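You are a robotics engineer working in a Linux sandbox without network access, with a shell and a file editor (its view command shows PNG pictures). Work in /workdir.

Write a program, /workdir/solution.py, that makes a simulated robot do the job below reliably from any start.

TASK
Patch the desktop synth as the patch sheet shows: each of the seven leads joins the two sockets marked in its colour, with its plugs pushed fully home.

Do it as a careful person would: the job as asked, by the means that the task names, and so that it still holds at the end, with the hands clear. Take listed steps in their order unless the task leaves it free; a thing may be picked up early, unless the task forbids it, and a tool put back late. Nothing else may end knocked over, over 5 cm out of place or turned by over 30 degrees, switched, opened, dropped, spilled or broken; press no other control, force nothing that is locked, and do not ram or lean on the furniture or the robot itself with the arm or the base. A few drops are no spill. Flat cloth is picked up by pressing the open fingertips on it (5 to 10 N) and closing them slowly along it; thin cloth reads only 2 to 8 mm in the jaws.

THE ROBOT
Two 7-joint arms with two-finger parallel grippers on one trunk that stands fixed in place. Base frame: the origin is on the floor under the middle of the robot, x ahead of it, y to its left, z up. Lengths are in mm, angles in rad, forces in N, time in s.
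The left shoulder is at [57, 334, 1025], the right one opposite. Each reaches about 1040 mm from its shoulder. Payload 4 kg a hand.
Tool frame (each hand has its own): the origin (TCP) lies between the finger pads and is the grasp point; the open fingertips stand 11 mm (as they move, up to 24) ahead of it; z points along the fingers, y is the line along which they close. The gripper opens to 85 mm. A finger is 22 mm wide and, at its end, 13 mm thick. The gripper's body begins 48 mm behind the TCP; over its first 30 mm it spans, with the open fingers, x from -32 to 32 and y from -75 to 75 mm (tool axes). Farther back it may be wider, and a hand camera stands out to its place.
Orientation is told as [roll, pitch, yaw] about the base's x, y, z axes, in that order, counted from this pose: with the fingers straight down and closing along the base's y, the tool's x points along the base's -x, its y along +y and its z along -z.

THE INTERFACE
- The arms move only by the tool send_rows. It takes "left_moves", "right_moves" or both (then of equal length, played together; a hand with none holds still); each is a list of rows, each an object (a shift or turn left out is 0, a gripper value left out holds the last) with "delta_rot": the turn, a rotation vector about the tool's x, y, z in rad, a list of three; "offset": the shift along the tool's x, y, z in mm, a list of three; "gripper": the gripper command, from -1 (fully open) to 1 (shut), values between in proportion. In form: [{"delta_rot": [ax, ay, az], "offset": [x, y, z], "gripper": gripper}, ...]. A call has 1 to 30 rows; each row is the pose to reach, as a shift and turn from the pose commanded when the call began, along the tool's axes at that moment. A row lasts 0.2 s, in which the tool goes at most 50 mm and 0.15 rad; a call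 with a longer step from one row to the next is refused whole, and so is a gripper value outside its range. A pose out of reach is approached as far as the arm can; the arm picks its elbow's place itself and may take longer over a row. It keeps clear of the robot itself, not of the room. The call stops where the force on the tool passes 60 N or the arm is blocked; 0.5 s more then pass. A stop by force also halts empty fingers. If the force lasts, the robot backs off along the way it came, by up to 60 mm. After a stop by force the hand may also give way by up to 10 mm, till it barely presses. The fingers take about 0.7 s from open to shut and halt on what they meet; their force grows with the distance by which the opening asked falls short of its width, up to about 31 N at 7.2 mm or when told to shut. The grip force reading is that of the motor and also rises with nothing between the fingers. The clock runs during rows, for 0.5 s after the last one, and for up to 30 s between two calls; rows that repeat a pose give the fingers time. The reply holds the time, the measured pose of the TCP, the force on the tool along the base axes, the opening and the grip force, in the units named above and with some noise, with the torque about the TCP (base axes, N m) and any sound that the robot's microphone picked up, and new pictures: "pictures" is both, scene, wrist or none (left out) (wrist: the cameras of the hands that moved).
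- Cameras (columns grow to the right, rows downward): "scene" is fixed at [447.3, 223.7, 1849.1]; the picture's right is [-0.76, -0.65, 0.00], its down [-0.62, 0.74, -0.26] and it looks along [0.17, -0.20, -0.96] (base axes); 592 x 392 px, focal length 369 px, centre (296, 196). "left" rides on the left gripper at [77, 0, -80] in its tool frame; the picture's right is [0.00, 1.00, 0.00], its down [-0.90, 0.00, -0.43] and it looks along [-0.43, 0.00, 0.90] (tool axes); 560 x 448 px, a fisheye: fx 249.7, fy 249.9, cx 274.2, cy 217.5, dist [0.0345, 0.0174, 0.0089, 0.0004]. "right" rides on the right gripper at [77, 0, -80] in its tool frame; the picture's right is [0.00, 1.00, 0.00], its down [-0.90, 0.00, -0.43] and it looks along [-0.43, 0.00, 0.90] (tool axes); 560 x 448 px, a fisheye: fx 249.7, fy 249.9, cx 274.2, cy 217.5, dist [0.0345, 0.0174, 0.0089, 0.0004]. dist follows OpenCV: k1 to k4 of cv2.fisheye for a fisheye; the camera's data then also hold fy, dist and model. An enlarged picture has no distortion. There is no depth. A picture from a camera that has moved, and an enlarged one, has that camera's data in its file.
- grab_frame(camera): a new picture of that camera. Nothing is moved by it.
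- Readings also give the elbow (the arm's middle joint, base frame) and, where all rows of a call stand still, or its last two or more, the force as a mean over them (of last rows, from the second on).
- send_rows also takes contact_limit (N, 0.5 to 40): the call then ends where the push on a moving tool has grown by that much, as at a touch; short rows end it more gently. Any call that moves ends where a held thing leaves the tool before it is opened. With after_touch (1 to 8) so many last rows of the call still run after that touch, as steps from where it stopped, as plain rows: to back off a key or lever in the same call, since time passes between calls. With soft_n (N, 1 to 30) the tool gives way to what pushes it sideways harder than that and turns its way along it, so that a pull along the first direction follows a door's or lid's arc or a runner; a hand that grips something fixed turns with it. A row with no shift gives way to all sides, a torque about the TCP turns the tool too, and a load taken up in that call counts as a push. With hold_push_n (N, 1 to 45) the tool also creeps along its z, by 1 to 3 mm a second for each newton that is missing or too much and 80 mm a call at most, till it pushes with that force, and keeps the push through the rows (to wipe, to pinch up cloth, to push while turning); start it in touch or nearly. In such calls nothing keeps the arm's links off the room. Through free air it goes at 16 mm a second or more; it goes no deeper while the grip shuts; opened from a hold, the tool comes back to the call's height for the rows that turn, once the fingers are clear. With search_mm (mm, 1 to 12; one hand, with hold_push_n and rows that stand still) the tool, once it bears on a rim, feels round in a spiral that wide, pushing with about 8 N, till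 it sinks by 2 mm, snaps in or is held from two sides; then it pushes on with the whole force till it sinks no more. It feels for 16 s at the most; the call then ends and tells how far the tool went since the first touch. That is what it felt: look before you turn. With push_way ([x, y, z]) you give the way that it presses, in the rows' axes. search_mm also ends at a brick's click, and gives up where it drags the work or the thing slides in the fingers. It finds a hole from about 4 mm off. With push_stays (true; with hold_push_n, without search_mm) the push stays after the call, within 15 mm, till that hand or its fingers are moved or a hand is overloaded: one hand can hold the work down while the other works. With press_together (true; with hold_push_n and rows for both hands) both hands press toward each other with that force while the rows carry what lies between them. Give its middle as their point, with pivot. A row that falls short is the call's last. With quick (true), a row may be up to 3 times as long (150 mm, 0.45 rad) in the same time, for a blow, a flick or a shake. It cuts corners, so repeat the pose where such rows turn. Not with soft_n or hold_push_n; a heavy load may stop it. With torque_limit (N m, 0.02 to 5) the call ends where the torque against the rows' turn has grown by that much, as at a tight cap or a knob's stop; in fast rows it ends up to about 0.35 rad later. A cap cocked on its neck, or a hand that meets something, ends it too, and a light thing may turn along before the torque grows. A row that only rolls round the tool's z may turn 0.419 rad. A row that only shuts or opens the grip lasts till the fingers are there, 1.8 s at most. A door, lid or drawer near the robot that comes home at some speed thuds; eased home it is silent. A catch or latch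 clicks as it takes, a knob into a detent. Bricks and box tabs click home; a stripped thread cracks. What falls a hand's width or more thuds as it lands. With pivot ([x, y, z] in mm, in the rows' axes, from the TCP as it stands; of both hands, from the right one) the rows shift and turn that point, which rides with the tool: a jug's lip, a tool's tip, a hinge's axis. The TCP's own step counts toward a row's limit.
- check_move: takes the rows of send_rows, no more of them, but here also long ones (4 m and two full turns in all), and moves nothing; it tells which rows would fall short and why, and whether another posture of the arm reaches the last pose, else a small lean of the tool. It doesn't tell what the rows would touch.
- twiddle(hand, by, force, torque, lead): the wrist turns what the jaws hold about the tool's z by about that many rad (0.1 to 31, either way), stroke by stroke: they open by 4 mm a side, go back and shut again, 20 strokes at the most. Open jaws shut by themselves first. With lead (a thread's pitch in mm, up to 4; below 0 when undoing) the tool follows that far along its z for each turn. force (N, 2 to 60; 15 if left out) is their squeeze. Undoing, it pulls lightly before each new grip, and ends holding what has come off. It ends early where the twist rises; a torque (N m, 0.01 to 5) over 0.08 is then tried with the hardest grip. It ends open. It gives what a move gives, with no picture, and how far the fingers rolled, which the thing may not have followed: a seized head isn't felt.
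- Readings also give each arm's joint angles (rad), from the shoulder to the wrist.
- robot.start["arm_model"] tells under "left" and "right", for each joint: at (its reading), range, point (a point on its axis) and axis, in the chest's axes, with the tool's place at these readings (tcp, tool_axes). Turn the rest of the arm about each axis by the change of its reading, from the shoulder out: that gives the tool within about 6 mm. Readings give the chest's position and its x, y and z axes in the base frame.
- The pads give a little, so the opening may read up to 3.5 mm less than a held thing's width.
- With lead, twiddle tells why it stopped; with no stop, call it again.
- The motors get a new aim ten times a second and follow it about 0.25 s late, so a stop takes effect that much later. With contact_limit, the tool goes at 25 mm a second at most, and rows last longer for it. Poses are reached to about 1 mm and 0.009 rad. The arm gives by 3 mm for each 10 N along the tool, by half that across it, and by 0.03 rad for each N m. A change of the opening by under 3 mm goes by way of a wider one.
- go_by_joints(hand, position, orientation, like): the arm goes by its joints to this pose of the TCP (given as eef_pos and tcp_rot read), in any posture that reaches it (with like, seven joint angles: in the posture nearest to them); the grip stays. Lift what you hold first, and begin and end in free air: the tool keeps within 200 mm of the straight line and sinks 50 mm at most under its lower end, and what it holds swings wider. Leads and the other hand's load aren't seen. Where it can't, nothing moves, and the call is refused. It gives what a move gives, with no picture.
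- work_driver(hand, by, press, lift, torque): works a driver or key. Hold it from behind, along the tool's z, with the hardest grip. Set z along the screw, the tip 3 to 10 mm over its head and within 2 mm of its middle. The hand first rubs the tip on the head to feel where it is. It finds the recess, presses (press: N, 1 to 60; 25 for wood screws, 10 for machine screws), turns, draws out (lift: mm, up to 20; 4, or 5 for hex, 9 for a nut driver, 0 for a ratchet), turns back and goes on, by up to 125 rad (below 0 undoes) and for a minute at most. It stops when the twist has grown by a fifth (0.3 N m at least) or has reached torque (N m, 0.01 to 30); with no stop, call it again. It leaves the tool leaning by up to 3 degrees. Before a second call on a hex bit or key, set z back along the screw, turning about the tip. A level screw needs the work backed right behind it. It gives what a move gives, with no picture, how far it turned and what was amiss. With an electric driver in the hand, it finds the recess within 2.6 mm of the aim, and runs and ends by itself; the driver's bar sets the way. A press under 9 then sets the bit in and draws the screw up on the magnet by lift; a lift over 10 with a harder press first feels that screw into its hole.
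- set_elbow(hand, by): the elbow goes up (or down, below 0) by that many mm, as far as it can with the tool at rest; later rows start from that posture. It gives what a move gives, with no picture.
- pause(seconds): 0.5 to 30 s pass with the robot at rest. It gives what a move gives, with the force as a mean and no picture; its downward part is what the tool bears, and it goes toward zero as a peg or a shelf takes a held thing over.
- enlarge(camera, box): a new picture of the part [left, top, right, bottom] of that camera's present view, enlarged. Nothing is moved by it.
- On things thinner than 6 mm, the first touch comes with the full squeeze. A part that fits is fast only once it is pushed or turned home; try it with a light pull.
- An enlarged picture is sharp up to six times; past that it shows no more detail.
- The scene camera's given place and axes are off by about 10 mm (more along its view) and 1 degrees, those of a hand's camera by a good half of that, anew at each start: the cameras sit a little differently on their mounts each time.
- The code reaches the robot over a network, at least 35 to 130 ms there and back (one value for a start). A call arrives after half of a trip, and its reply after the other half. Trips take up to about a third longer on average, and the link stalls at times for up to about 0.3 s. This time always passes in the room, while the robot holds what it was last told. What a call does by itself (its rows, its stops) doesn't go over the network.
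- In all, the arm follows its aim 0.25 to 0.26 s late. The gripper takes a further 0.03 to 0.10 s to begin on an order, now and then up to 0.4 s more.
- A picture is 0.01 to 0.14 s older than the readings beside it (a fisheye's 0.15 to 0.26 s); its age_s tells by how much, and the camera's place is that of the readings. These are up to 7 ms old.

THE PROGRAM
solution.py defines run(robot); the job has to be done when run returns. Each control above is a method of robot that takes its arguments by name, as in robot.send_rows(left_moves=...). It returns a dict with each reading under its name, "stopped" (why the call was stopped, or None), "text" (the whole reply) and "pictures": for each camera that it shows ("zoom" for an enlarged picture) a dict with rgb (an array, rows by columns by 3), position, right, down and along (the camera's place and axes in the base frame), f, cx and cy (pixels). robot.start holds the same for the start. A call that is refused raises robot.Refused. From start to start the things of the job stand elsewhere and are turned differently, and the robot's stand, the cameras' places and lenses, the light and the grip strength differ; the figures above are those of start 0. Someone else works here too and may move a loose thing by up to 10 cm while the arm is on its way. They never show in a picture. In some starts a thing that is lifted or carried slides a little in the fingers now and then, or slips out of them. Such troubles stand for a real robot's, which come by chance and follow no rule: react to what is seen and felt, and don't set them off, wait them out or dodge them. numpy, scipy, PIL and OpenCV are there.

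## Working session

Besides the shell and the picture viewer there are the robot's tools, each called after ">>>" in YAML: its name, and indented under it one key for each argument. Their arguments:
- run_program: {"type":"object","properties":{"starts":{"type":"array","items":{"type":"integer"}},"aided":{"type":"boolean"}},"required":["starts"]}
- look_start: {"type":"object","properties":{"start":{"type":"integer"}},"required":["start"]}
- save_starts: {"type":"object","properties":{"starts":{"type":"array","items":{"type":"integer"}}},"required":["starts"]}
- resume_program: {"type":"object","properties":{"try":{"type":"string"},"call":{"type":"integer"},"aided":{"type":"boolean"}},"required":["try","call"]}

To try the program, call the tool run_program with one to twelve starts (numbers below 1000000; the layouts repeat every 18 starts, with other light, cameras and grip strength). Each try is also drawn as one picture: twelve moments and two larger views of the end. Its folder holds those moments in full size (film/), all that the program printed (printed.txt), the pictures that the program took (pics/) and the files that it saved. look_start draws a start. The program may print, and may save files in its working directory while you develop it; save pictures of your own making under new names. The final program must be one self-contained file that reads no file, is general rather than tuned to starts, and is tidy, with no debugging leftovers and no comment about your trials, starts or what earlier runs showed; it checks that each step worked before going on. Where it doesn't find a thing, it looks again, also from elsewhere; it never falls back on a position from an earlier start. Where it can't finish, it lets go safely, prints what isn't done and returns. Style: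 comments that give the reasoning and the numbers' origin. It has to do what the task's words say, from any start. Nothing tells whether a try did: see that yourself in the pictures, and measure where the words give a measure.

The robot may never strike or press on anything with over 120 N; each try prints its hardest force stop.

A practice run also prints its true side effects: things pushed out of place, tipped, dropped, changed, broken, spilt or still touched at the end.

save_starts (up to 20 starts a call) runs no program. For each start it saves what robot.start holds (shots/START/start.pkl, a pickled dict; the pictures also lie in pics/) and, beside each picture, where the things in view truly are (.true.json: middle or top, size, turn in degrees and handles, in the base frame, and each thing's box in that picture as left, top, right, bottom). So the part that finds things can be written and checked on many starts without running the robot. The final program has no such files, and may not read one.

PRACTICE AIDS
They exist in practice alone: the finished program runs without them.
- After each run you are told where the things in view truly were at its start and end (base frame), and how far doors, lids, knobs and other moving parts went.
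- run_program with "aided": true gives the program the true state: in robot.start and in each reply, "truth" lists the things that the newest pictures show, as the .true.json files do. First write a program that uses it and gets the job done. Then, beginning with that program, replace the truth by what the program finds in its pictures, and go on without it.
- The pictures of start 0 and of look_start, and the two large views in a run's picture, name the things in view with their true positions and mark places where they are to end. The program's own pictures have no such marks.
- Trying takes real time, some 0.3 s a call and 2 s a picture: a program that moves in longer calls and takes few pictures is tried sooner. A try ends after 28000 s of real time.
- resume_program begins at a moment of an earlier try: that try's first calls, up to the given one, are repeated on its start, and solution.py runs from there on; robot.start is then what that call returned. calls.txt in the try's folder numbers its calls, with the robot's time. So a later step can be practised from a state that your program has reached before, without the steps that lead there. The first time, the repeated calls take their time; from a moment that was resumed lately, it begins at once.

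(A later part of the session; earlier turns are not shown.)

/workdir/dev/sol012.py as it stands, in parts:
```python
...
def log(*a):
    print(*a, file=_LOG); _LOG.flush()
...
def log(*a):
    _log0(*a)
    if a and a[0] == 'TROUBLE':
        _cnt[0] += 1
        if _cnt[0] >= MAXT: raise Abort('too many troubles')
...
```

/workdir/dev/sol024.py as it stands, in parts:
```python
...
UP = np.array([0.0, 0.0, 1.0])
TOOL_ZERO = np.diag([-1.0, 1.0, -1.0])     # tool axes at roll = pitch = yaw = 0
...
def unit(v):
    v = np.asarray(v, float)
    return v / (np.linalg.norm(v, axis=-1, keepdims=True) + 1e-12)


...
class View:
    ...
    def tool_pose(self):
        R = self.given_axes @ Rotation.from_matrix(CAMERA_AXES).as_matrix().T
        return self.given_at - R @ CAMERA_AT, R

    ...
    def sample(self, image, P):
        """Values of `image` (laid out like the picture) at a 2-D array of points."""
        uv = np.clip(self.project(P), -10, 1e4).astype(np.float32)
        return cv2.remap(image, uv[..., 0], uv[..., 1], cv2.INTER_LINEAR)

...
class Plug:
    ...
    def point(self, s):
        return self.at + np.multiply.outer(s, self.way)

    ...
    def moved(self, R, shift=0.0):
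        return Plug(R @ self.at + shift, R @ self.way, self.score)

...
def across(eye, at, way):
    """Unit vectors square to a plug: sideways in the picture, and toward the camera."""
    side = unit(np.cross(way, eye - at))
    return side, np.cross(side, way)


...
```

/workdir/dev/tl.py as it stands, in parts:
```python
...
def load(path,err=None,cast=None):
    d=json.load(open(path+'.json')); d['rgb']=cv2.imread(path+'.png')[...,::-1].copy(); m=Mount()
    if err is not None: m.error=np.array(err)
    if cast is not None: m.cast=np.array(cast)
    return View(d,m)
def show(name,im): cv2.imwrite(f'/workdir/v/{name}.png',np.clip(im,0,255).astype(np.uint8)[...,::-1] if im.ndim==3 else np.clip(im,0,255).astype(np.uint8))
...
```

View /workdir/v/a.png

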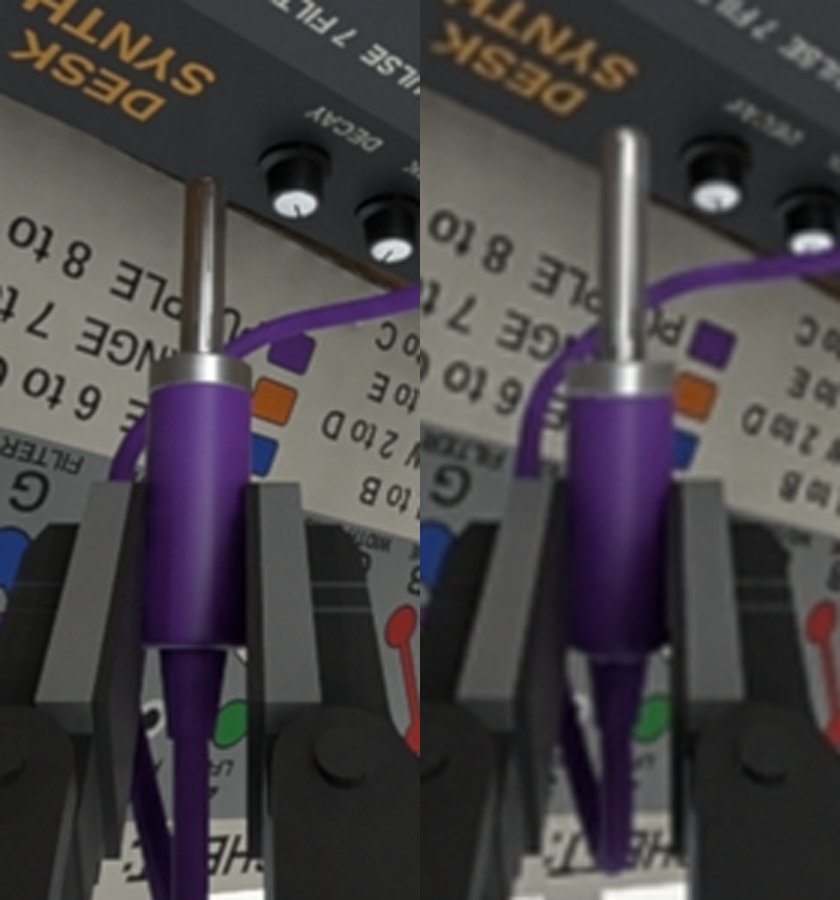

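```bash
cd /workdir; cat > dev/t51.py <<'E'
exec(open('/workdir/dev/tl.py').read())
import re
# per missed touch: change of the held plug in the tool frame (truth)
def pose(r,h): return np.array(r[h+'_eef_pos']), Rotation.from_euler('xyz',r[h+'_tcp_rot']).as_matrix()@TOOL_ZERO
first=True
for d in sorted(glob.glob('runs/025_*')):
    C=pickle.load(open(d+'/calls.pkl','rb')) if os.path.exists(d+'/calls.pkl') else None
    if C is None: print(d,'no pkl'); continue
    if isinstance(C,dict): C=C['calls']
    for i,(n,name,kw,r) in enumerate(C):
        if first and 'truth' in r:
            print([t for t in r['truth'] if 'plug' in t['name']][:1]); first=False
        if name=='send_rows' and kw.get('contact_limit')==7 and 'truth' in r:
            h='left' if 'left_moves' in kw else 'right'
            if not 12<r[h+'_width']<16: continue
            p,R=pose(r,h); r0=C[i-1][3]
            if 'truth' not in r0 or h+'_eef_pos' not in r0: continue
            p0,R0=pose(r0,h)
            def near(r,p):
                T=[t for t in r['truth'] if 'plug' in t['name']]
                if not T: return None
                t=min(T,key=lambda t:np.linalg.norm(np.array(t['centre'])-p)); 
                return t if np.linalg.norm(np.array(t['centre'])-p)<38 else None
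            a,b=near(r0,p0),near(r,p)
            if a and b and b['centre'][2]>828:
                ah=unit(R[:,2]*[1,1,0]); F=np.array([ah,np.cross(UP,ah),UP])
                print(d[-3:],n,a['name'][:6],h[0],'tilt',a.get('tilt'),b.get('tilt'),'rel',F@(np.array(a['centre'])-p0),'d',F@(np.array(b['centre'])-p)-F@(np.array(a['centre'])-p0),'z',b['centre'][2],'hand',F@(p-p0))
E
python dev/t51.py | cut -c1-260
```

```text
[{'name': 'red synth plug', 'centre': [576.0, 157.0, 747.0], 'size': [14.0, 14.0, 76.0], 'yaw': -119.0, 'tilt': 90, 'foot_top_z': [740.0, 754.0]}]
301 132 yellow l tilt 4 6 rel [ 13.8  -0.8 -31.4] d [-0.71  0.85  0.3 ] z 833.0 hand [-0.68 -0.59 -4.3 ]
301 133 yellow l tilt 6 6 rel [ 13.09   0.08 -31.1 ] d [ 0.31 -0.27  0.1 ] z 833.0 hand [-0.31  0.27 -0.1 ]
301 136 yellow l tilt 6 8 rel [ 13.62  -0.21 -31.6 ] d [-0.58 -0.04  0.7 ] z 833.0 hand [ 0.58  0.04 -4.7 ]
301 137 yellow l tilt 8 8 rel [ 13.04  -0.3  -30.9 ] d [0.13 0.33 0.2 ] z 833.0 hand [-0.13 -0.33 -0.2 ]
301 140 yellow l tilt 8 9 rel [ 13.26   0.07 -31.  ] d [-0.78  0.44  0.6 ] z 833.0 hand [ 0.22  0.39 -5.6 ]
301 141 yellow l tilt 9 10 rel [ 12.48   0.48 -30.4 ] d [-0.46 -0.92 -0.9 ] z 832.0 hand [-0.63 -1.03 -0.1 ]
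301 145 yellow l tilt 10 10 rel [ 11.96  -0.28 -31.5 ] d [0.35 0.73 0.2 ] z 832.0 hand [-0.35 -0.73 -4.2 ]
301 146 yellow l tilt 10 12 rel [ 12.31   0.46 -31.3 ] d [-0.13 -0.7   0.5 ] z 832.0 hand [ 0.13  0.7  -0.5 ]
301 150 yellow l tilt 12 14 rel [ 10.8   -0.29 -31.1 ] d [ 0.64 -0.04  0.6 ] z 832.0 hand [ 0.75 -0.21 -6.6 ]
301 151 yellow l tilt 14 15 rel [ 11.43  -0.38 -30.5 ] d [-0.76  0.57  0.3 ] z 832.0 hand [ 0.19  0.25 -0.3 ]
301 154 yellow l tilt 15 17 rel [ 10.74  -0.25 -30.6 ] d [-0.56  0.1  -0.5 ] z 831.0 hand [ 0.3  -1.49 -6.5 ]
301 155 yellow l tilt 17 18 rel [ 10.18  -0.15 -31.1 ] d [-0.25  0.19  0.5 ] z 831.0 hand [ 0.25 -0.19 -0.5 ]
301 158 yellow l tilt 18 20 rel [ 10.49  -0.08 -30.  ] d [-1.3  -0.05  0.3 ] z 831.0 hand [ 0.48 -0.52 -7.3 ]
301 159 yellow l tilt 20 21 rel [  9.18  -0.12 -29.7 ] d [-0.19 -0.25  0.3 ] z 831.0 hand [ 0.19  0.25 -0.3 ]
301 163 yellow l tilt 21 24 rel [  9.01   0.07 -30.4 ] d [-1.22  0.38  1.1 ] z 830.0 hand [  0.4   -0.94 -10.1 ]
301 164 yellow l tilt 24 26 rel [  7.79   0.44 -29.3 ] d [ 0.44  0.06 -0.3 ] z 829.0 hand [ 0.38  0.5  -0.7 ]
301 167 yellow l tilt 26 28 rel [  7.84   0.43 -28.9 ] d [-0.05 -0.64  0.2 ] z 829.0 hand [  1.44   0.38 -12.2 ]
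301 168 yellow l tilt 28 29 rel [  7.8   -0.19 -28.7 ] d [-0.64  0.04  0.6 ] z 829.0 hand [ 0.07  0.78 -0.6 ]
301 289 green  l tilt 3 3 rel [ 14.22   0.31 -30.1 ] d [-0.42  0.01  0.1 ] z 832.0 hand [ 0.44  1.41 -6.1 ]
301 290 green  l tilt 3 2 rel [ 13.79   0.34 -30.  ] d [0.5  0.07 0.5 ] z 832.0 hand [-0.5  -0.07 -0.5 ]
301 429 white  l tilt 3 3 rel [  9.48  -0.06 -34.8 ] d [0.29 0.13 0.2 ] z 833.0 hand [ 0.98 -3.02 -4.2 ]
301 430 white  l tilt 3 3 rel [  9.77   0.   -34.6 ] d [ 0.09  0.35 -0.2 ] z 832.0 hand [-1.42  1.14 -0.8 ]
301 453 white  r tilt 1 1 rel [  8.56   0.36 -33.7 ] d [ 0.35 -1.06  0.5 ] z 833.0 hand [-0.35 -0.35 -3.5 ]
301 454 white  r tilt 1 1 rel [  8.91  -0.69 -33.2 ] d [-0.35  0.35  0.  ] z 833.0 hand [-0.35  0.35  0.  ]
301 458 white  r tilt 0 1 rel [  8.7   -0.41 -34.  ] d [0.56 0.43 0.3 ] z 831.0 hand [-0.58  0.98 -5.3 ]
301 459 white  r tilt 1 0 rel [  9.26   0.06 -33.7 ] d [-0.42 -0.29  0.2 ] z 831.0 hand [ 0.42  0.29 -0.2 ]
301 462 white  r tilt 0 0 rel [  8.55   0.43 -33.2 ] d [-0.07  0.07  0.  ] z 833.0 hand [ 0.07 -0.07 -3.  ]
301 463 white  r tilt 0 1 rel [  8.48   0.5  -33.2 ] d [-0.42 -0.71  0.  ] z 833.0 hand [-0.28 -0.    0.  ]
301 467 white  r tilt 0 1 rel [  8.48   0.71 -34.1 ] d [-0.42 -0.14  0.7 ] z 833.0 hand [-0.28  0.85 -4.7 ]
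301 468 white  r tilt 1 1 rel [  8.06   0.59 -33.4 ] d [-0.14 -0.14  0.  ] z 833.0 hand [0.85 0.85 0.  ]
309 103 yellow r tilt 1 1 rel [ 10.99   0.16 -29.8 ] d [-0.21 -0.09 -0.5 ] z 831.0 hand [-0.56  0.73 -8.5 ]
309 104 yellow r tilt 1 1 rel [ 10.78   0.05 -30.3 ] d [0.14 0.01 0.1 ] z 831.0 hand [-0.14 -0.01 -0.1 ]
314 104 yellow r tilt 0 0 rel [ 10.67   0.35 -32.4 ] d [-0.01  0.14 -1.2 ] z 831.0 hand [ 0.01 -0.14 -7.8 ]
314 124 yellow l tilt 1 1 rel [ 12.43  -0.32 -31.  ] d [0.21 0.54 0.9 ] z 832.0 hand [-0.82  0.24 -5.9 ]
314 125 yellow l tilt 1 1 rel [ 12.64   0.25 -30.1 ] d [-0.12  0.16 -0.1 ] z 832.0 hand [ 0.12 -0.16  0.1 ]
314 353 white  r tilt 0 0 rel [  7.68  -0.12 -31.9 ] d [-0.18  0.41 -0.2 ] z 831.0 hand [ 0.82  0.36 -8.8 ]
314 414 green  l tilt 2 2 rel [ 10.41   0.2  -33.  ] d [ 0.28 -0.01  0.4 ] z 832.0 hand [-0.28  0.01 -7.4 ]
314 415 green  l tilt 2 2 rel [ 10.69   0.19 -32.6 ] d [ 0.36  0.06 -0.4 ] z 831.0 hand [-0.36 -0.06 -0.6 ]
314 436 green  r tilt 2 2 rel [  7.92  -0.09 -31.7 ] d [ 0.78  0.03 -0.4 ] z 833.0 hand [ 0.63 -0.1  -7.6 ]
314 437 green  r tilt 2 2 rel [  8.7   -0.07 -32.1 ] d [0.36 0.05 0.  ] z 833.0 hand [-0.36 -0.05  0.  ]
314 441 green  r tilt 1 1 rel [  9.2   -0.03 -32.2 ] d [-0.69  0.46  0.3 ] z 833.0 hand [-0.8 -1.8 -7.3]
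314 442 green  r tilt 1 1 rel [  8.52   0.43 -31.9 ] d [ 0.21 -0.08 -0.1 ] z 833.0 hand [-0.14  1.49  0.1 ]
316 198 green  r tilt 1 1 rel [ 10.67  -0.24 -30.  ] d [-0.84  0.31 -0.5 ] z 831.0 hand [ 1.53 -1.03 -8.5 ]
317 105 yellow r tilt 1 1 rel [  9.74  -0.21 -31.1 ] d [ 0.82  0.36 -0.1 ] z 831.0 hand [-0.82 -0.36 -7.9 ]
317 106 yellow r tilt 1 0 rel [ 10.56   0.16 -31.2 ] d [-0.67  0.3   0.2 ] z 831.0 hand [-0.1   0.35 -0.2 ]
317 126 yellow l tilt 1 0 rel [ 12.81   0.   -32.1 ] d [-0.65 -0.18 -0.5 ] z 831.0 hand [ 0.65  0.18 -7.5 ]
317 404 green  r tilt 3 4 rel [  9.41  -0.03 -32.  ] d [-0.62 -0.38  0.7 ] z 833.0 hand [ 0.62  0.38 -8.7 ]
317 405 green  r tilt 4 5 rel [  8.79  -0.41 -31.3 ] d [-0.21 -0.08  0.1 ] z 833.0 hand [ 0.21  0.08 -0.1 ]
317 408 green  r tilt 5 6 rel [  8.49  -0.2  -31.1 ] d [-0.79  0.33  0.1 ] z 833.0 hand [-0.63 -0.37 -7.1 ]
317 409 green  r tilt 6 7 rel [  7.71   0.13 -31.  ] d [ 0.5  -0.06  0.1 ] z 833.0 hand [-0.5   0.06 -0.1 ]
317 520 blue s r tilt 1 1 rel [  9.27  -0.13 -31.2 ] d [ 0.33  0.79 -0.2 ] z 833.0 hand [ 0.36 -0.06 -5.8 ]
317 521 blue s r tilt 1 1 rel [  9.6    0.67 -31.4 ] d [ 0.15 -0.28  0.  ] z 833.0 hand [-0.15  0.28  0.  ]
317 524 blue s r tilt 1 1 rel [  8.91   0.   -31.7 ] d [-0.21  0.06  0.6 ] z 833.0 hand [ 0.21 -0.06 -6.6 ]
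317 525 blue s r tilt 1 2 rel [  8.7    0.07 -31.1 ] d [0. 0. 0.] z 833.0 hand [0. 0. 0.]
321 106 yellow r tilt 0 0 rel [ 10.45   0.   -30.4 ] d [ 0.51 -0.16 -0.2 ] z 831.0 hand [ 0.26 -0.47 -8.8 ]
321 124 yellow l tilt 2 2 rel [ 15.41  -0.13 -33.6 ] d [-0.21  0.07 -0.3 ] z 831.0 hand [ 0.92  0.63 -7.7 ]
321 205 white  l tilt 1 1 rel [ 10.32   0.29 -32.8 ] d [-0.26  0.31  0.9 ] z 832.0 hand [ 1.02  0.33 -7.9 ]
321 206 white  l tilt 1 2 rel [ 10.06   0.6  -31.9 ] d [ 0.3  -0.67 -0.5 ] z 831.0 hand [-0.3   0.67 -0.5 ]
321 209 white  l tilt 2 3 rel [ 10.06   0.67 -32.6 ] d [-0.43 -0.11  0.6 ] z 833.0 hand [-0.98  0.22 -5.6 ]
321 210 white  l tilt 3 3 rel [  9.62   0.55 -32.  ] d [-0.04 -0.42  0.  ] z 833.0 hand [-0.73 -0.22  0.  ]
321 213 white  l tilt 3 4 rel [  9.22  -0.1  -32.7 ] d [0.28 0.76 0.8 ] z 832.0 hand [ 0.49 -0.11 -4.8 ]
334 100 yellow r tilt 1 1 rel [  8.39  -0.46 -30.2 ] d [-0.31  0.41  0.4 ] z 832.0 hand [ 0.97  0.34 -5.4 ]
334 119 yellow l tilt 1 0 rel [ 12.37  -0.4  -34.2 ] d [ 0.28 -0.    0.  ] z 831.0 hand [ 0.41 -0.71 -7.  ]
337 120 yellow l tilt 1 2 rel [ 16.21  -0.53 -31.1 ] d [0.03 0.28 0.1 ] z 832.0 hand [-0.03 -0.28 -6.1 ]
337 121 yellow l tilt 2 2 rel [ 16.23  -0.27 -31.  ] d [ 0.19 -0.23  0.3 ] z 832.0 hand [-0.19  0.23 -0.3 ]
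337 207 green  l tilt 0 1 rel [  9.77   0.38 -29.6 ] d [-0.16 -1.13  0.5 ] z 832.0 hand [-0.56  0.44 -6.5 ]
337 208 green  l tilt 1 1 rel [  9.61  -0.73 -29.1 ] d [-0.41  0.71  0.3 ] z 832.0 hand [-0.28  0.   -0.3 ]
337 300 white  l tilt 1 1 rel [ 15.46   0.28 -32.4 ] d [-0.32 -0.24 -0.2 ] z 833.0 hand [ 0.92 -0.56 -3.8 ]
355 272 green  l tilt 2 2 rel [ 11.38  -0.58 -31.9 ] d [-0.02  0.5  -0.4 ] z 831.0 hand [-1.25  1.04 -6.6 ]
355 273 green  l tilt 2 1 rel [ 11.36  -0.08 -32.3 ] d [-0.35  0.1  -0.4 ] z 831.0 hand [1.12 0.53 0.4 ]
355 362 white  l tilt 0 0 rel [  8.24  -0.37 -32.4 ] d [-0.36  0.48  0.2 ] z 832.0 hand [-1.04 -0.27 -7.2 ]
355 363 white  l tilt 0 1 rel [  7.88   0.11 -32.2 ] d [-0.24 -0.68 -0.3 ] z 832.0 hand [ 0.84 -0.12  0.3 ]
355 459 white  r tilt 1 1 rel [  9.83  -0.16 -32.6 ] d [-0.56 -0.29  0.1 ] z 831.0 hand [-1.55 -0.45 -8.1 ]
373 152 yellow l tilt 1 1 rel [  7.3   -0.26 -31.6 ] d [ 0.03 -0.36  0.  ] z 831.0 hand [-0.03  0.36 -6.  ]
373 345 white  l tilt 2 1 rel [ 15.6   -0.18 -33.9 ] d [-0.42  0.56  0.  ] z 832.0 hand [ 1.22  0.05 -5.  ]
373 346 white  l tilt 1 3 rel [ 15.18   0.34 -33.9 ] d [-1.48 -0.37  0.  ] z 832.0 hand [ 1.29 -1.03  0.  ]
373 349 white  l tilt 3 3 rel [ 13.85   0.76 -33.9 ] d [ 0.02 -0.36 -0.2 ] z 833.0 hand [ 0.19  1.76 -3.8 ]
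373 350 white  l tilt 3 6 rel [ 13.86   0.4  -34.1 ] d [-1.06 -0.41  0.3 ] z 833.0 hand [ 0.85 -0.99 -0.3 ]
```

```bash
cd /workdir; cat > dev/t52.py <<'E'
import re,glob,ast,collections,numpy as np
N=collections.Counter(); rows=[]
for d in sorted(glob.glob('runs/025_*')):
    sunk=[];seq=[];inj=False
    for l in open(d+'/log.txt'):
        if l.startswith('INJECT 3'): inj=True
        if l.startswith('   sunk'):
            v=re.findall(r'\[[^]]*\]',l); sunk.append((ast.literal_eval(v[0]),ast.literal_eval(v[1])))
        if l.startswith('  entered'):
            a,b=l.split()[1:3]; ok=sunk[-1][0][2]<23
            seq.append((a,b,ok,sunk)); sunk=[]
        if l.startswith(('  in hand','TROUBLE')) and seq:
            if seq[0][0]!='-8':
                N[(len(seq),seq[-1][:3])]+=1
                if seq[-1][2] and len(seq[-1][3])>1: print(d[-3:],len(seq),[(s[0][2],s[1]) for s in seq[-1][3]],'others',[t[3][0][0][2] for t in seq[:-1]])
                rows+=[t[3] for t in seq if not t[2]]
            seq=[]
for k in sorted(N): print(k,N[k])
print('misses: first depth',sorted(round(30-r[0][0][2],1) for r in rows))
print('side',sorted(round(float(np.hypot(*r[0][1][:2])),1) for r in rows))
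E
python dev/t52.py
```

```text
301 10 [(23.6, [-1.1, 0.7, 5.5]), (22.0, [2.3, -0.8, 9.5])] others [30.8, 30.6, 30.2, 30.1, 29.3, 28.9, 27.5, 26.0, 24.6]
314 1 [(27.2, [-2.1, -0.1, 0.9]), (18.0, [-1.6, 2.0, 1.0])] others []
314 1 [(27.2, [-1.2, 0.2, 0.7]), (18.3, [-3.6, 1.4, 2.2])] others []
316 1 [(26.5, [0.2, -0.4, 1.6]), (19.4, [-0.3, 1.3, 3.7])] others []
317 1 [(29.2, [-0.7, 0.8, 1.5]), (19.5, [-1.3, 1.0, 3.7])] others []
321 1 [(26.6, [-0.2, -0.5, 0.3]), (18.1, [-1.2, -3.2, 3.3])] others []
321 1 [(27.9, [-1.3, -0.5, -1.1]), (19.0, [-1.1, -0.1, 2.1])] others []
321 3 [(29.4, [-1.3, 0.4, 0.2]), (21.1, [-1.2, 0.5, 1.0])] others [29.4, 30.5]
334 1 [(27.7, [0.0, 0.5, -0.1]), (18.2, [-2.6, -0.1, 2.0])] others []
334 1 [(27.7, [-0.5, 0.1, 0.0]), (18.7, [0.3, 1.7, 1.8])] others []
337 1 [(31.4, [0.4, -0.9, 1.0]), (21.3, [-1.5, -0.2, 6.2])] others []
337 7 [(23.4, [0.6, -1.1, 5.7]), (21.7, [2.7, -0.7, 8.1])] others [34.8, 34.8, 34.1, 33.4, 32.1, 28.2]
355 1 [(27.3, [-0.5, -1.0, 0.2]), (18.7, [-1.6, 1.4, 3.0])] others []
373 1 [(29.8, [-0.8, 1.0, 0.9]), (19.9, [-2.9, 2.0, 3.7])] others []
(1, ('0', '0', True)) 79
(2, ('-3.5', '0', True)) 15
(3, ('3.5', '0', True)) 4
(5, ('0', '3', True)) 1
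(7, ('7', '0', True)) 1
(10, ('3.5', '-3', True)) 1
(12, ('-10', '0', False)) 1
misses: first depth [-4.8, -4.8, -4.1, -3.4, -2.1, -1.8, -1.6, -1.4, -1.4, -1.3, -1.2, -0.8, -0.6, -0.6, -0.5, -0.4, -0.3, -0.3, -0.2, -0.2, -0.2, -0.1, 0.2, 0.3, 0.6, 0.7, 0.7, 0.7, 0.8, 0.8, 0.9, 1.1, 1.1, 1.6, 1.8, 1.9, 1.9, 2.0, 2.3, 2.4, 2.5, 2.5, 3.0, 3.2, 3.3, 3.3, 3.7, 4.0, 4.4, 4.9, 5.3, 5.4, 5.7, 6.5]
side [0.1, 0.2, 0.2, 0.3, 0.3, 0.3, 0.3, 0.3, 0.4, 0.4, 0.4, 0.4, 0.5, 0.5, 0.5, 0.5, 0.5, 0.5, 0.5, 0.6, 0.6, 0.6, 0.6, 0.6, 0.7, 0.7, 0.7, 0.8, 0.8, 0.8, 0.8, 0.8, 0.8, 0.9, 1.0, 1.0, 1.0, 1.1, 1.1, 1.1, 1.1, 1.1, 1.1, 1.1, 1.2, 1.3, 1.3, 1.3, 1.3, 1.5, 1.6, 1.7, 2.0, 2.2]
```

```bash
cd /workdir; for k in 41 42 43 44 45 46 47 48; do echo "--- t$k"; head -c 1500 dev/t$k.py | cut -c1-200 | head -14; done
```

```text
--- t41
import pickle,numpy as np
np.set_printoptions(suppress=True,precision=2,linewidth=200)
D=pickle.load(open('/workdir/dev/ins.pkl','rb'))
rows=[]
for o in D:
    if not o['pushed'] or 'snap True' not in o['pushed'] or len(o['steps'])<4: continue
    t=o['touches'][-1]; a=np.radians(o['heading']); B=np.array([[np.cos(a),np.sin(a)],[-np.sin(a),np.cos(a)]])
    es=[B@((s['p']-t['p']+t['rel'])[:2]+0.5*s['F'][:2]) for s in o['steps']]
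    o['e']=np.mean(es[0:3],0); o['e_end']=np.mean(es[-3:],0); o['e0']=B@(t['rel'][:2]+0.5*t['F'][:2])
    o['miss']=[(B@u['rel'][:2],30-u['rel'][2]) for u in o['touches'][:-1]]
    rows.append(o)
pickle.dump(rows,open('/workdir/dev/ins2.pkl','wb'))
E=np.array([o['e'] for o in rows]); print(len(rows),'mean',E.mean(0),'sd',E.std(0)); print(np.percentile(E,[1,5,25,50,75,95,99],axis=0).T)
E2=np.array([o['e_end'] for o in rows]); print('end mean',E2.mean(0),'sd',E2.std(0),'diff sd',(E2-E).std(0))
--- t42
exec(open('/workdir/dev/tl.py').read())
import re
D=pickle.load(open('/workdir/dev/ins2.pkl','rb'))
print(tool_axes(40,0))
X=[]
logs={}
for o in D:
    L=logs.setdefault(o['run'],open('/workdir/runs/%s/log.txt'%o['run']).read().split('\n'))
    i=[k for k,l in enumerate(L) if l.startswith('#%d '%o['n'])][0]
    rl=[l for l in L[max(i-1,0):i+3] if l.startswith('  rings')]
    offs=eval(rl[0][8:rl[0].index(']] ')+2]) if rl and ']] ' in rl[0] else []
    off=np.median(offs,0) if len(offs) else np.zeros(2)
    a=np.radians(o['heading']); B=np.array([[np.cos(a),np.sin(a)],[-np.sin(a),np.cos(a)]])
    f0,f1=o['fits']; use=f1 if f1[1]>f0[1]+0.2 and np.linalg.norm(f1[0])>3 else f0
--- t43
exec(open('/workdir/dev/tl.py').read())
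D=pickle.load(open('/workdir/dev/ins2.pkl','rb'))
X=np.array([[o['e'][0],o['slide'][1],o['e'][0]+o['slide'][1],o['fits'][1][0][1],o['fits'][0][1],o['fits'][1][1],o['fits'][0][0][0],o['fits'][1][0][0],o['pitch'],o['off'][0],o['run'][:3]=='020'] for o 
ch=abs(X[:,1])>0.6
print('slid chosen',ch.sum(),'e',X[ch,0].mean(),X[ch,0].std(),'e if not slid',X[ch,2].mean(),X[ch,2].std(),'| rest',X[~ch,0].mean(),X[~ch,0].std())
for a in (0,1):
  k=ch&(X[:,10]==a); print(a,k.sum(),X[k,0].mean(),X[k,0].std(),X[k,2].mean(),X[k,2].std())
k=(abs(X[:,7]-X[:,6])<4)
print(k.sum(),'e_old vs f1_dist',np.corrcoef(X[k,2],X[k,3])[0,1],np.polyfit(X[k,3],X[k,2],1),(X[k,2]-np.polyval(np.polyfit(X[k,3],X[k,2],1),X[k,3])).std(),X[k,2].std())
import matplotlib; matplotlib.use('Agg')
--- t44
exec(open('/workdir/dev/tl.py').read())
D=pickle.load(open('/workdir/dev/ins2.pkl','rb'))
im=np.full((700,1400,3),255,np.uint8)
for o in D:
    f0,f1=o['fits']; eo=o['e'][0]+o['slide'][1]
    c=(255,0,0) if abs(o['slide'][1])>0.6 else (0,0,255)
    cv2.circle(im,(int(350+f1[0][1]*30),int(350-eo*30)),3,c,-1)
    cv2.circle(im,(int(720+f0[1]*650+np.random.rand()*6),int(350-eo*30)),3,c,-1)
cv2.line(im,(0,350),(1400,350),(0,0,0));cv2.line(im,(350,0),(350,700),(0,0,0));cv2.line(im,(0,700),(700,0),(0,200,0))
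show('a',im)
--- t45
exec(open('/workdir/dev/tl.py').read())
import re
PAD_ON=-28.;PAD_AT=np.array([0,0,15.])
D={(o['run'],o['n']):o for o in pickle.load(open('/workdir/dev/ins.pkl','rb'))}
D.update({(o['run'],o['n']):o for o in pickle.load(open('/workdir/dev/ins2.pkl','rb'))})
def on_level(view,colour,old,level,SP=0.03):
    p,R=view.tool_pose(); ahead=unit(R[:,2]*[1,1,0]); tip=old.point(TIP); sight=tip-view.at
    turns,slides=np.array(list(itertools.product(np.arange(-0.45,0.46,0.05),np.arange(-12,12.1)))).T
    ways=np.array([turn(a*R[:,1])@old.way for a in turns])
    tips=np.r_[tip[:2],level]+(ways-old.way)*[1,1,0]*(TIP-PAD_ON)+slides[:,None]*ahead
    sc=pattern_scores(view,colour,tips+(MIDDLE-TIP)*ways,ways)-(turns/1.5)**2-(slides/50)**2
    k=sc.argmax(); fits=[]
    for t,w in ((view.at+sight*(level-view.at[2])/sight[2],old.way),(tips[k],ways[k])):
        def prior(at,way):
--- t46
import os; os.environ['OMP_NUM_THREADS']='1'; os.environ['OPENBLAS_NUM_THREADS']='1'
exec(open('/workdir/dev/tl.py').read()); cv2.setNumThreads(1)
from multiprocessing import Pool
D={(o['run'],o['n']):o for o in pickle.load(open('/workdir/dev/ins.pkl','rb'))}
D.update({(o['run'],o['n']):o for o in pickle.load(open('/workdir/dev/ins2.pkl','rb'))})
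def job(o):
    v=load(o['pic'][:-4],*o['mount']); p,R=v.tool_pose()
    a=np.radians(o['pitch']); way=np.array([np.sin(a),0,np.cos(a)]); frame=np.array([way,np.cross([0,1,0],way),[0,1,0]])
    old=Plug(o['old'],way); out=[]
    for along,dist in itertools.product(np.arange(-9,9.1,3),(-3,)):
        start=old.moved(np.eye(3),np.array([along,dist,0])@frame)
        def prior(at,w):
            slide=frame@((at-p)@R-start.at*[1,0,1])
            return np.r_[slide/[4,3,1],(w@R-old.way)/0.005]
--- t47
exec(open('/workdir/dev/tl.py').read())
D=pickle.load(open('/workdir/dev/ins3.pkl','rb'))
rows=[]
for o in D:
    m=o['multi']; b=m[(m[:,5]+0.3*m[:,6]).argmax()]
    eo=o['e'][0]+o['slide'][1] if 'e' in o else np.nan
    rows.append([eo,o['e'][0] if 'e' in o else np.nan,b[2],b[3],b[5],b[6],o['fits'][0][1],len(o['touches'])])
    if len(o['touches'])>3: print(o['run'][:3],o['run'][9:],o['lead'][:3],len(o['touches']),'true dist %.1f'%eo,'best',b[2:].round(2),'was',o['fits'])
X=np.array(rows); k=~np.isnan(X[:,0])
print('now',X[k,1].mean(),X[k,1].std())
for lo,hi in ((0,.6),(.6,.7),(.7,.8),(.8,.9),(.9,1.1),(0,1.1)):
    j=k&(X[:,4]>=lo)&(X[:,4]<hi); r=X[j,0]-X[j,3]; c=np.polyfit(X[j,3],X[j,0],1)
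    print(lo,hi,j.sum(),'resid',r.mean().round(2),r.std().round(2),'now',X[j,1].std().round(2),c,(X[j,0]-np.polyval(c,X[j,3])).std().round(2))
im=np.full((700,700,3),255,np.uint8)
--- t48
import pickle,numpy as np
np.set_printoptions(suppress=True,precision=1,linewidth=220)
D=pickle.load(open('/workdir/dev/ins2.pkl','rb'))
X=[]
for o in D:
    a=np.radians(o['heading']); B=np.array([[np.cos(a),np.sin(a)],[-np.sin(a),np.cos(a)]])
    T=o['touches']
    for u in T[:-1]:
        X.append([*(o['e']-B@u['rel'][:2]),*(B@u['F'][:2]),u['F'][2],30-u['rel'][2],*(B@u['rel'][:2]-[u['ahead'],u['aside']]),len(T)])
    if len(T)>4:
        print(o['run'],o['lead'],o['e'])
        for u in T: print('    ',(u['ahead'],u['aside']),'at',B@u['rel'][:2],'depth %.1f'%(30-u['rel'][2]),'F',B@u['F'][:2],u['F'][2])
X=np.array(X); r=np.hypot(X[:,0],X[:,1])
for lo,hi in ((0,1.5),(1.5,3),(3,4.5),(4.5,20)):
```

```bash
cd /workdir; cat dev/t40.py | cut -c1-220; cat > dev/t53.py <<'E'
exec(open('/workdir/dev/tl.py').read())
D=[o for o in pickle.load(open('/workdir/dev/ins3.pkl','rb'))]
print(len(D),D[0].keys()); print({k:D[0][k] for k in D[0] if k not in('steps','multi')})
def best(o):
    m=o['multi'][2:6]; s=m[:,5]+.3*m[:,6]-.02*abs(m[:,2])-.02*np.maximum(m[:,3],0); return m[s.argmax()]
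rng=np.random.default_rng(0); ims=[]
for i in rng.choice(len(D),72,replace=False):
    o=D[i]; v=load(o['pic'][:-4],*o['mount']); p,R=v.tool_pose(); x=best(o)
    a=np.radians(o['pitch']); way=np.array([np.sin(a),0,np.cos(a)]); frame=np.array([way,np.cross([0,1,0],way),[0,1,0]])
    pl=Plug(np.array(o['old'])+x[2:5]@frame,way).moved(R,p)
    side,_=across(v.at,pl.at,pl.way)
    s,t=np.meshgrid(np.arange(48,-8,-.2),np.arange(-8,8,.2),indexing='ij')
    im=v.sample(v.rgb,pl.point(s)+t[...,None]*side); im=(255*(im/255.)**.7).astype(np.uint8); im[90,:12]=(0,255,0); im[90,-12:]=(0,255,0)
    ims.append(im)
show('a',np.vstack([np.hstack(ims[k*18:k*18+18]) for k in range(4)]))
E
python dev/t53.py | cut -c1-900
```

```text
# dataset of insertions from dev logs
import glob,re,numpy as np,pickle,json
out=[]
for d in sorted(glob.glob('/workdir/runs/02[0-9]_start*')):
    try: lines=open(d+'/log.txt').read().split('\n')
    except: continue
    try: calls={c[0]:c for c in pickle.load(open(d+'/calls.pkl','rb'))}
    except Exception as e: print(d,e); continue
    L=[int(l.split()[0][1:]) for l in lines if re.match(r'#\d+ (enlarge|grab_frame)',l)]
    F=[f for f in sorted(glob.glob(d+'/pics/*.png'),key=lambda f:int(f.split('/')[-1].split('_')[0])) if '/000_' not in f]
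    pic=dict(zip(L,F)); cur=None; n=0; lastpic=None
    for l in lines:
        m=re.match(r'#(\d+) (\w+)',l)
        if m:
            n=int(m.group(1))
            if m.group(2)=='enlarge':
                lastpic=n
        if l.startswith('mounts'): mounts=eval(l[7:])
        if l.startswith('LEAD'): lead=l.split()[1]; cur=None
        if l.startswith('  in hand'):
            m=re.match(r'  in hand (\w+) (\[.*?\]) (-?\d+) -> (\[.*\)\])',l)
            h=m.group(1)
            cur=dict(run=d.split('/')[-1],lead=lead,h=h,old=eval(m.group(2)),pitch=int(m.group(3)),fits=eval(m.group(4)),pic=pic.get(lastpic),n=lastpic,mount=mounts[h=='right'],touches=[],steps=[],pushed=None); out.appen
        if l.startswith('  entered') and cur and cur['pushed'] is None:
            a=l.split(); at=eval(l[l.index('['):l.index(']')+1]); r=calls[n][3]; h=cur['h']
            cur['touches'].append(dict(n=n,ahead=float(a[1]),aside=float(a[2]),rel=np.array(at),p=np.array(r[h+'_eef_pos']),rot=r[h+'_tcp_rot'],F=np.array(r[h+'_wrist_force']),stopped=r['stopped']))
        if l.startswith('   step') and cur and cur['pushed'] is None:
            r=calls[n][3]; h=cur['h']
            cur['steps'].append(dict(p=np.array(r[h+'_eef_pos']),rot=r[h+'_tcp_rot'],F=np.array(r[h+'_wrist_force']),heard=r.get('heard')))
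        if l.startswith('  pushed') and cur and cur['pushed'] is None: cur['pushed']=l; cur['heading']=float(l.split()[-1])
out=[o for o in out if o['touches']]
pickle.dump(out,open('/workdir/dev/ins.pkl','wb')); print(len(out))
dr=[]
for o in out:
    if o['steps']:
        t=o['touches'][-1]; aim=t['p']-t['rel']
        dr.append((max(np.linalg.norm((s['p']-aim)[:2]) for s in o['steps']),max(np.linalg.norm((s['p']-t['p'])[:2]) for s in o['steps']),o['run'],o['lead'],o['n'],o['pushed']))
dr.sort(key=lambda x:-x[1])
print(np.percentile([x[1] for x in dr],[50,90,99]))
for x in dr[:14]: print(round(x[0],1),round(x[1],1),*x[2:])
240 dict_keys(['run', 'lead', 'h', 'old', 'pitch', 'fits', 'pic', 'n', 'mount', 'touches', 'steps', 'pushed', 'heading', 'e', 'e_end', 'e0', 'miss', 'off', 'slide', 'noff', 'multi'])
{'run': '020_start184', 'lead': 'yellow', 'h': 'left', 'old': [15.7, 0.0, 38.7], 'pitch': 38, 'fits': [([1.247, -0.011, -0.15], 0.68), ([1.9, -4.0, 0.0], 0.88)], 'pic': '/workdir/runs/020_start184/pics/103_zoom.png', 'n': 83, 'mount': ([-3.78, -0.06, -9.63, -0.14, 1.27, -0.37], [-0.018, -0.037]), 'touches': [{'n': 87, 'ahead': -1.0, 'aside': 0.0, 'rel': array([-1.4,  0.6, 18.3]), 'p': array([707.2,  12.3, 853.8]), 'rot': [-0.009, -0.67, -0.719], 'F': array([-1.6, -2.1,  2.5]), 'stopped': None}], 'pushed': '  pushed left yellow 0 [-1.6, 1.9, 12.5] snap True pitch 38 heading -42', 'heading': -42.0, 'e': array([-1.71, -1.18]), 'e_end': array([-1.13, -1.13]), 'e0': array([-1.33, -1.81]), 'miss': [], 'off': array([ 0.87, -0.15]), 'slide': array([ 1.25, -0.01, -0.15]), 'noff': 8}
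```

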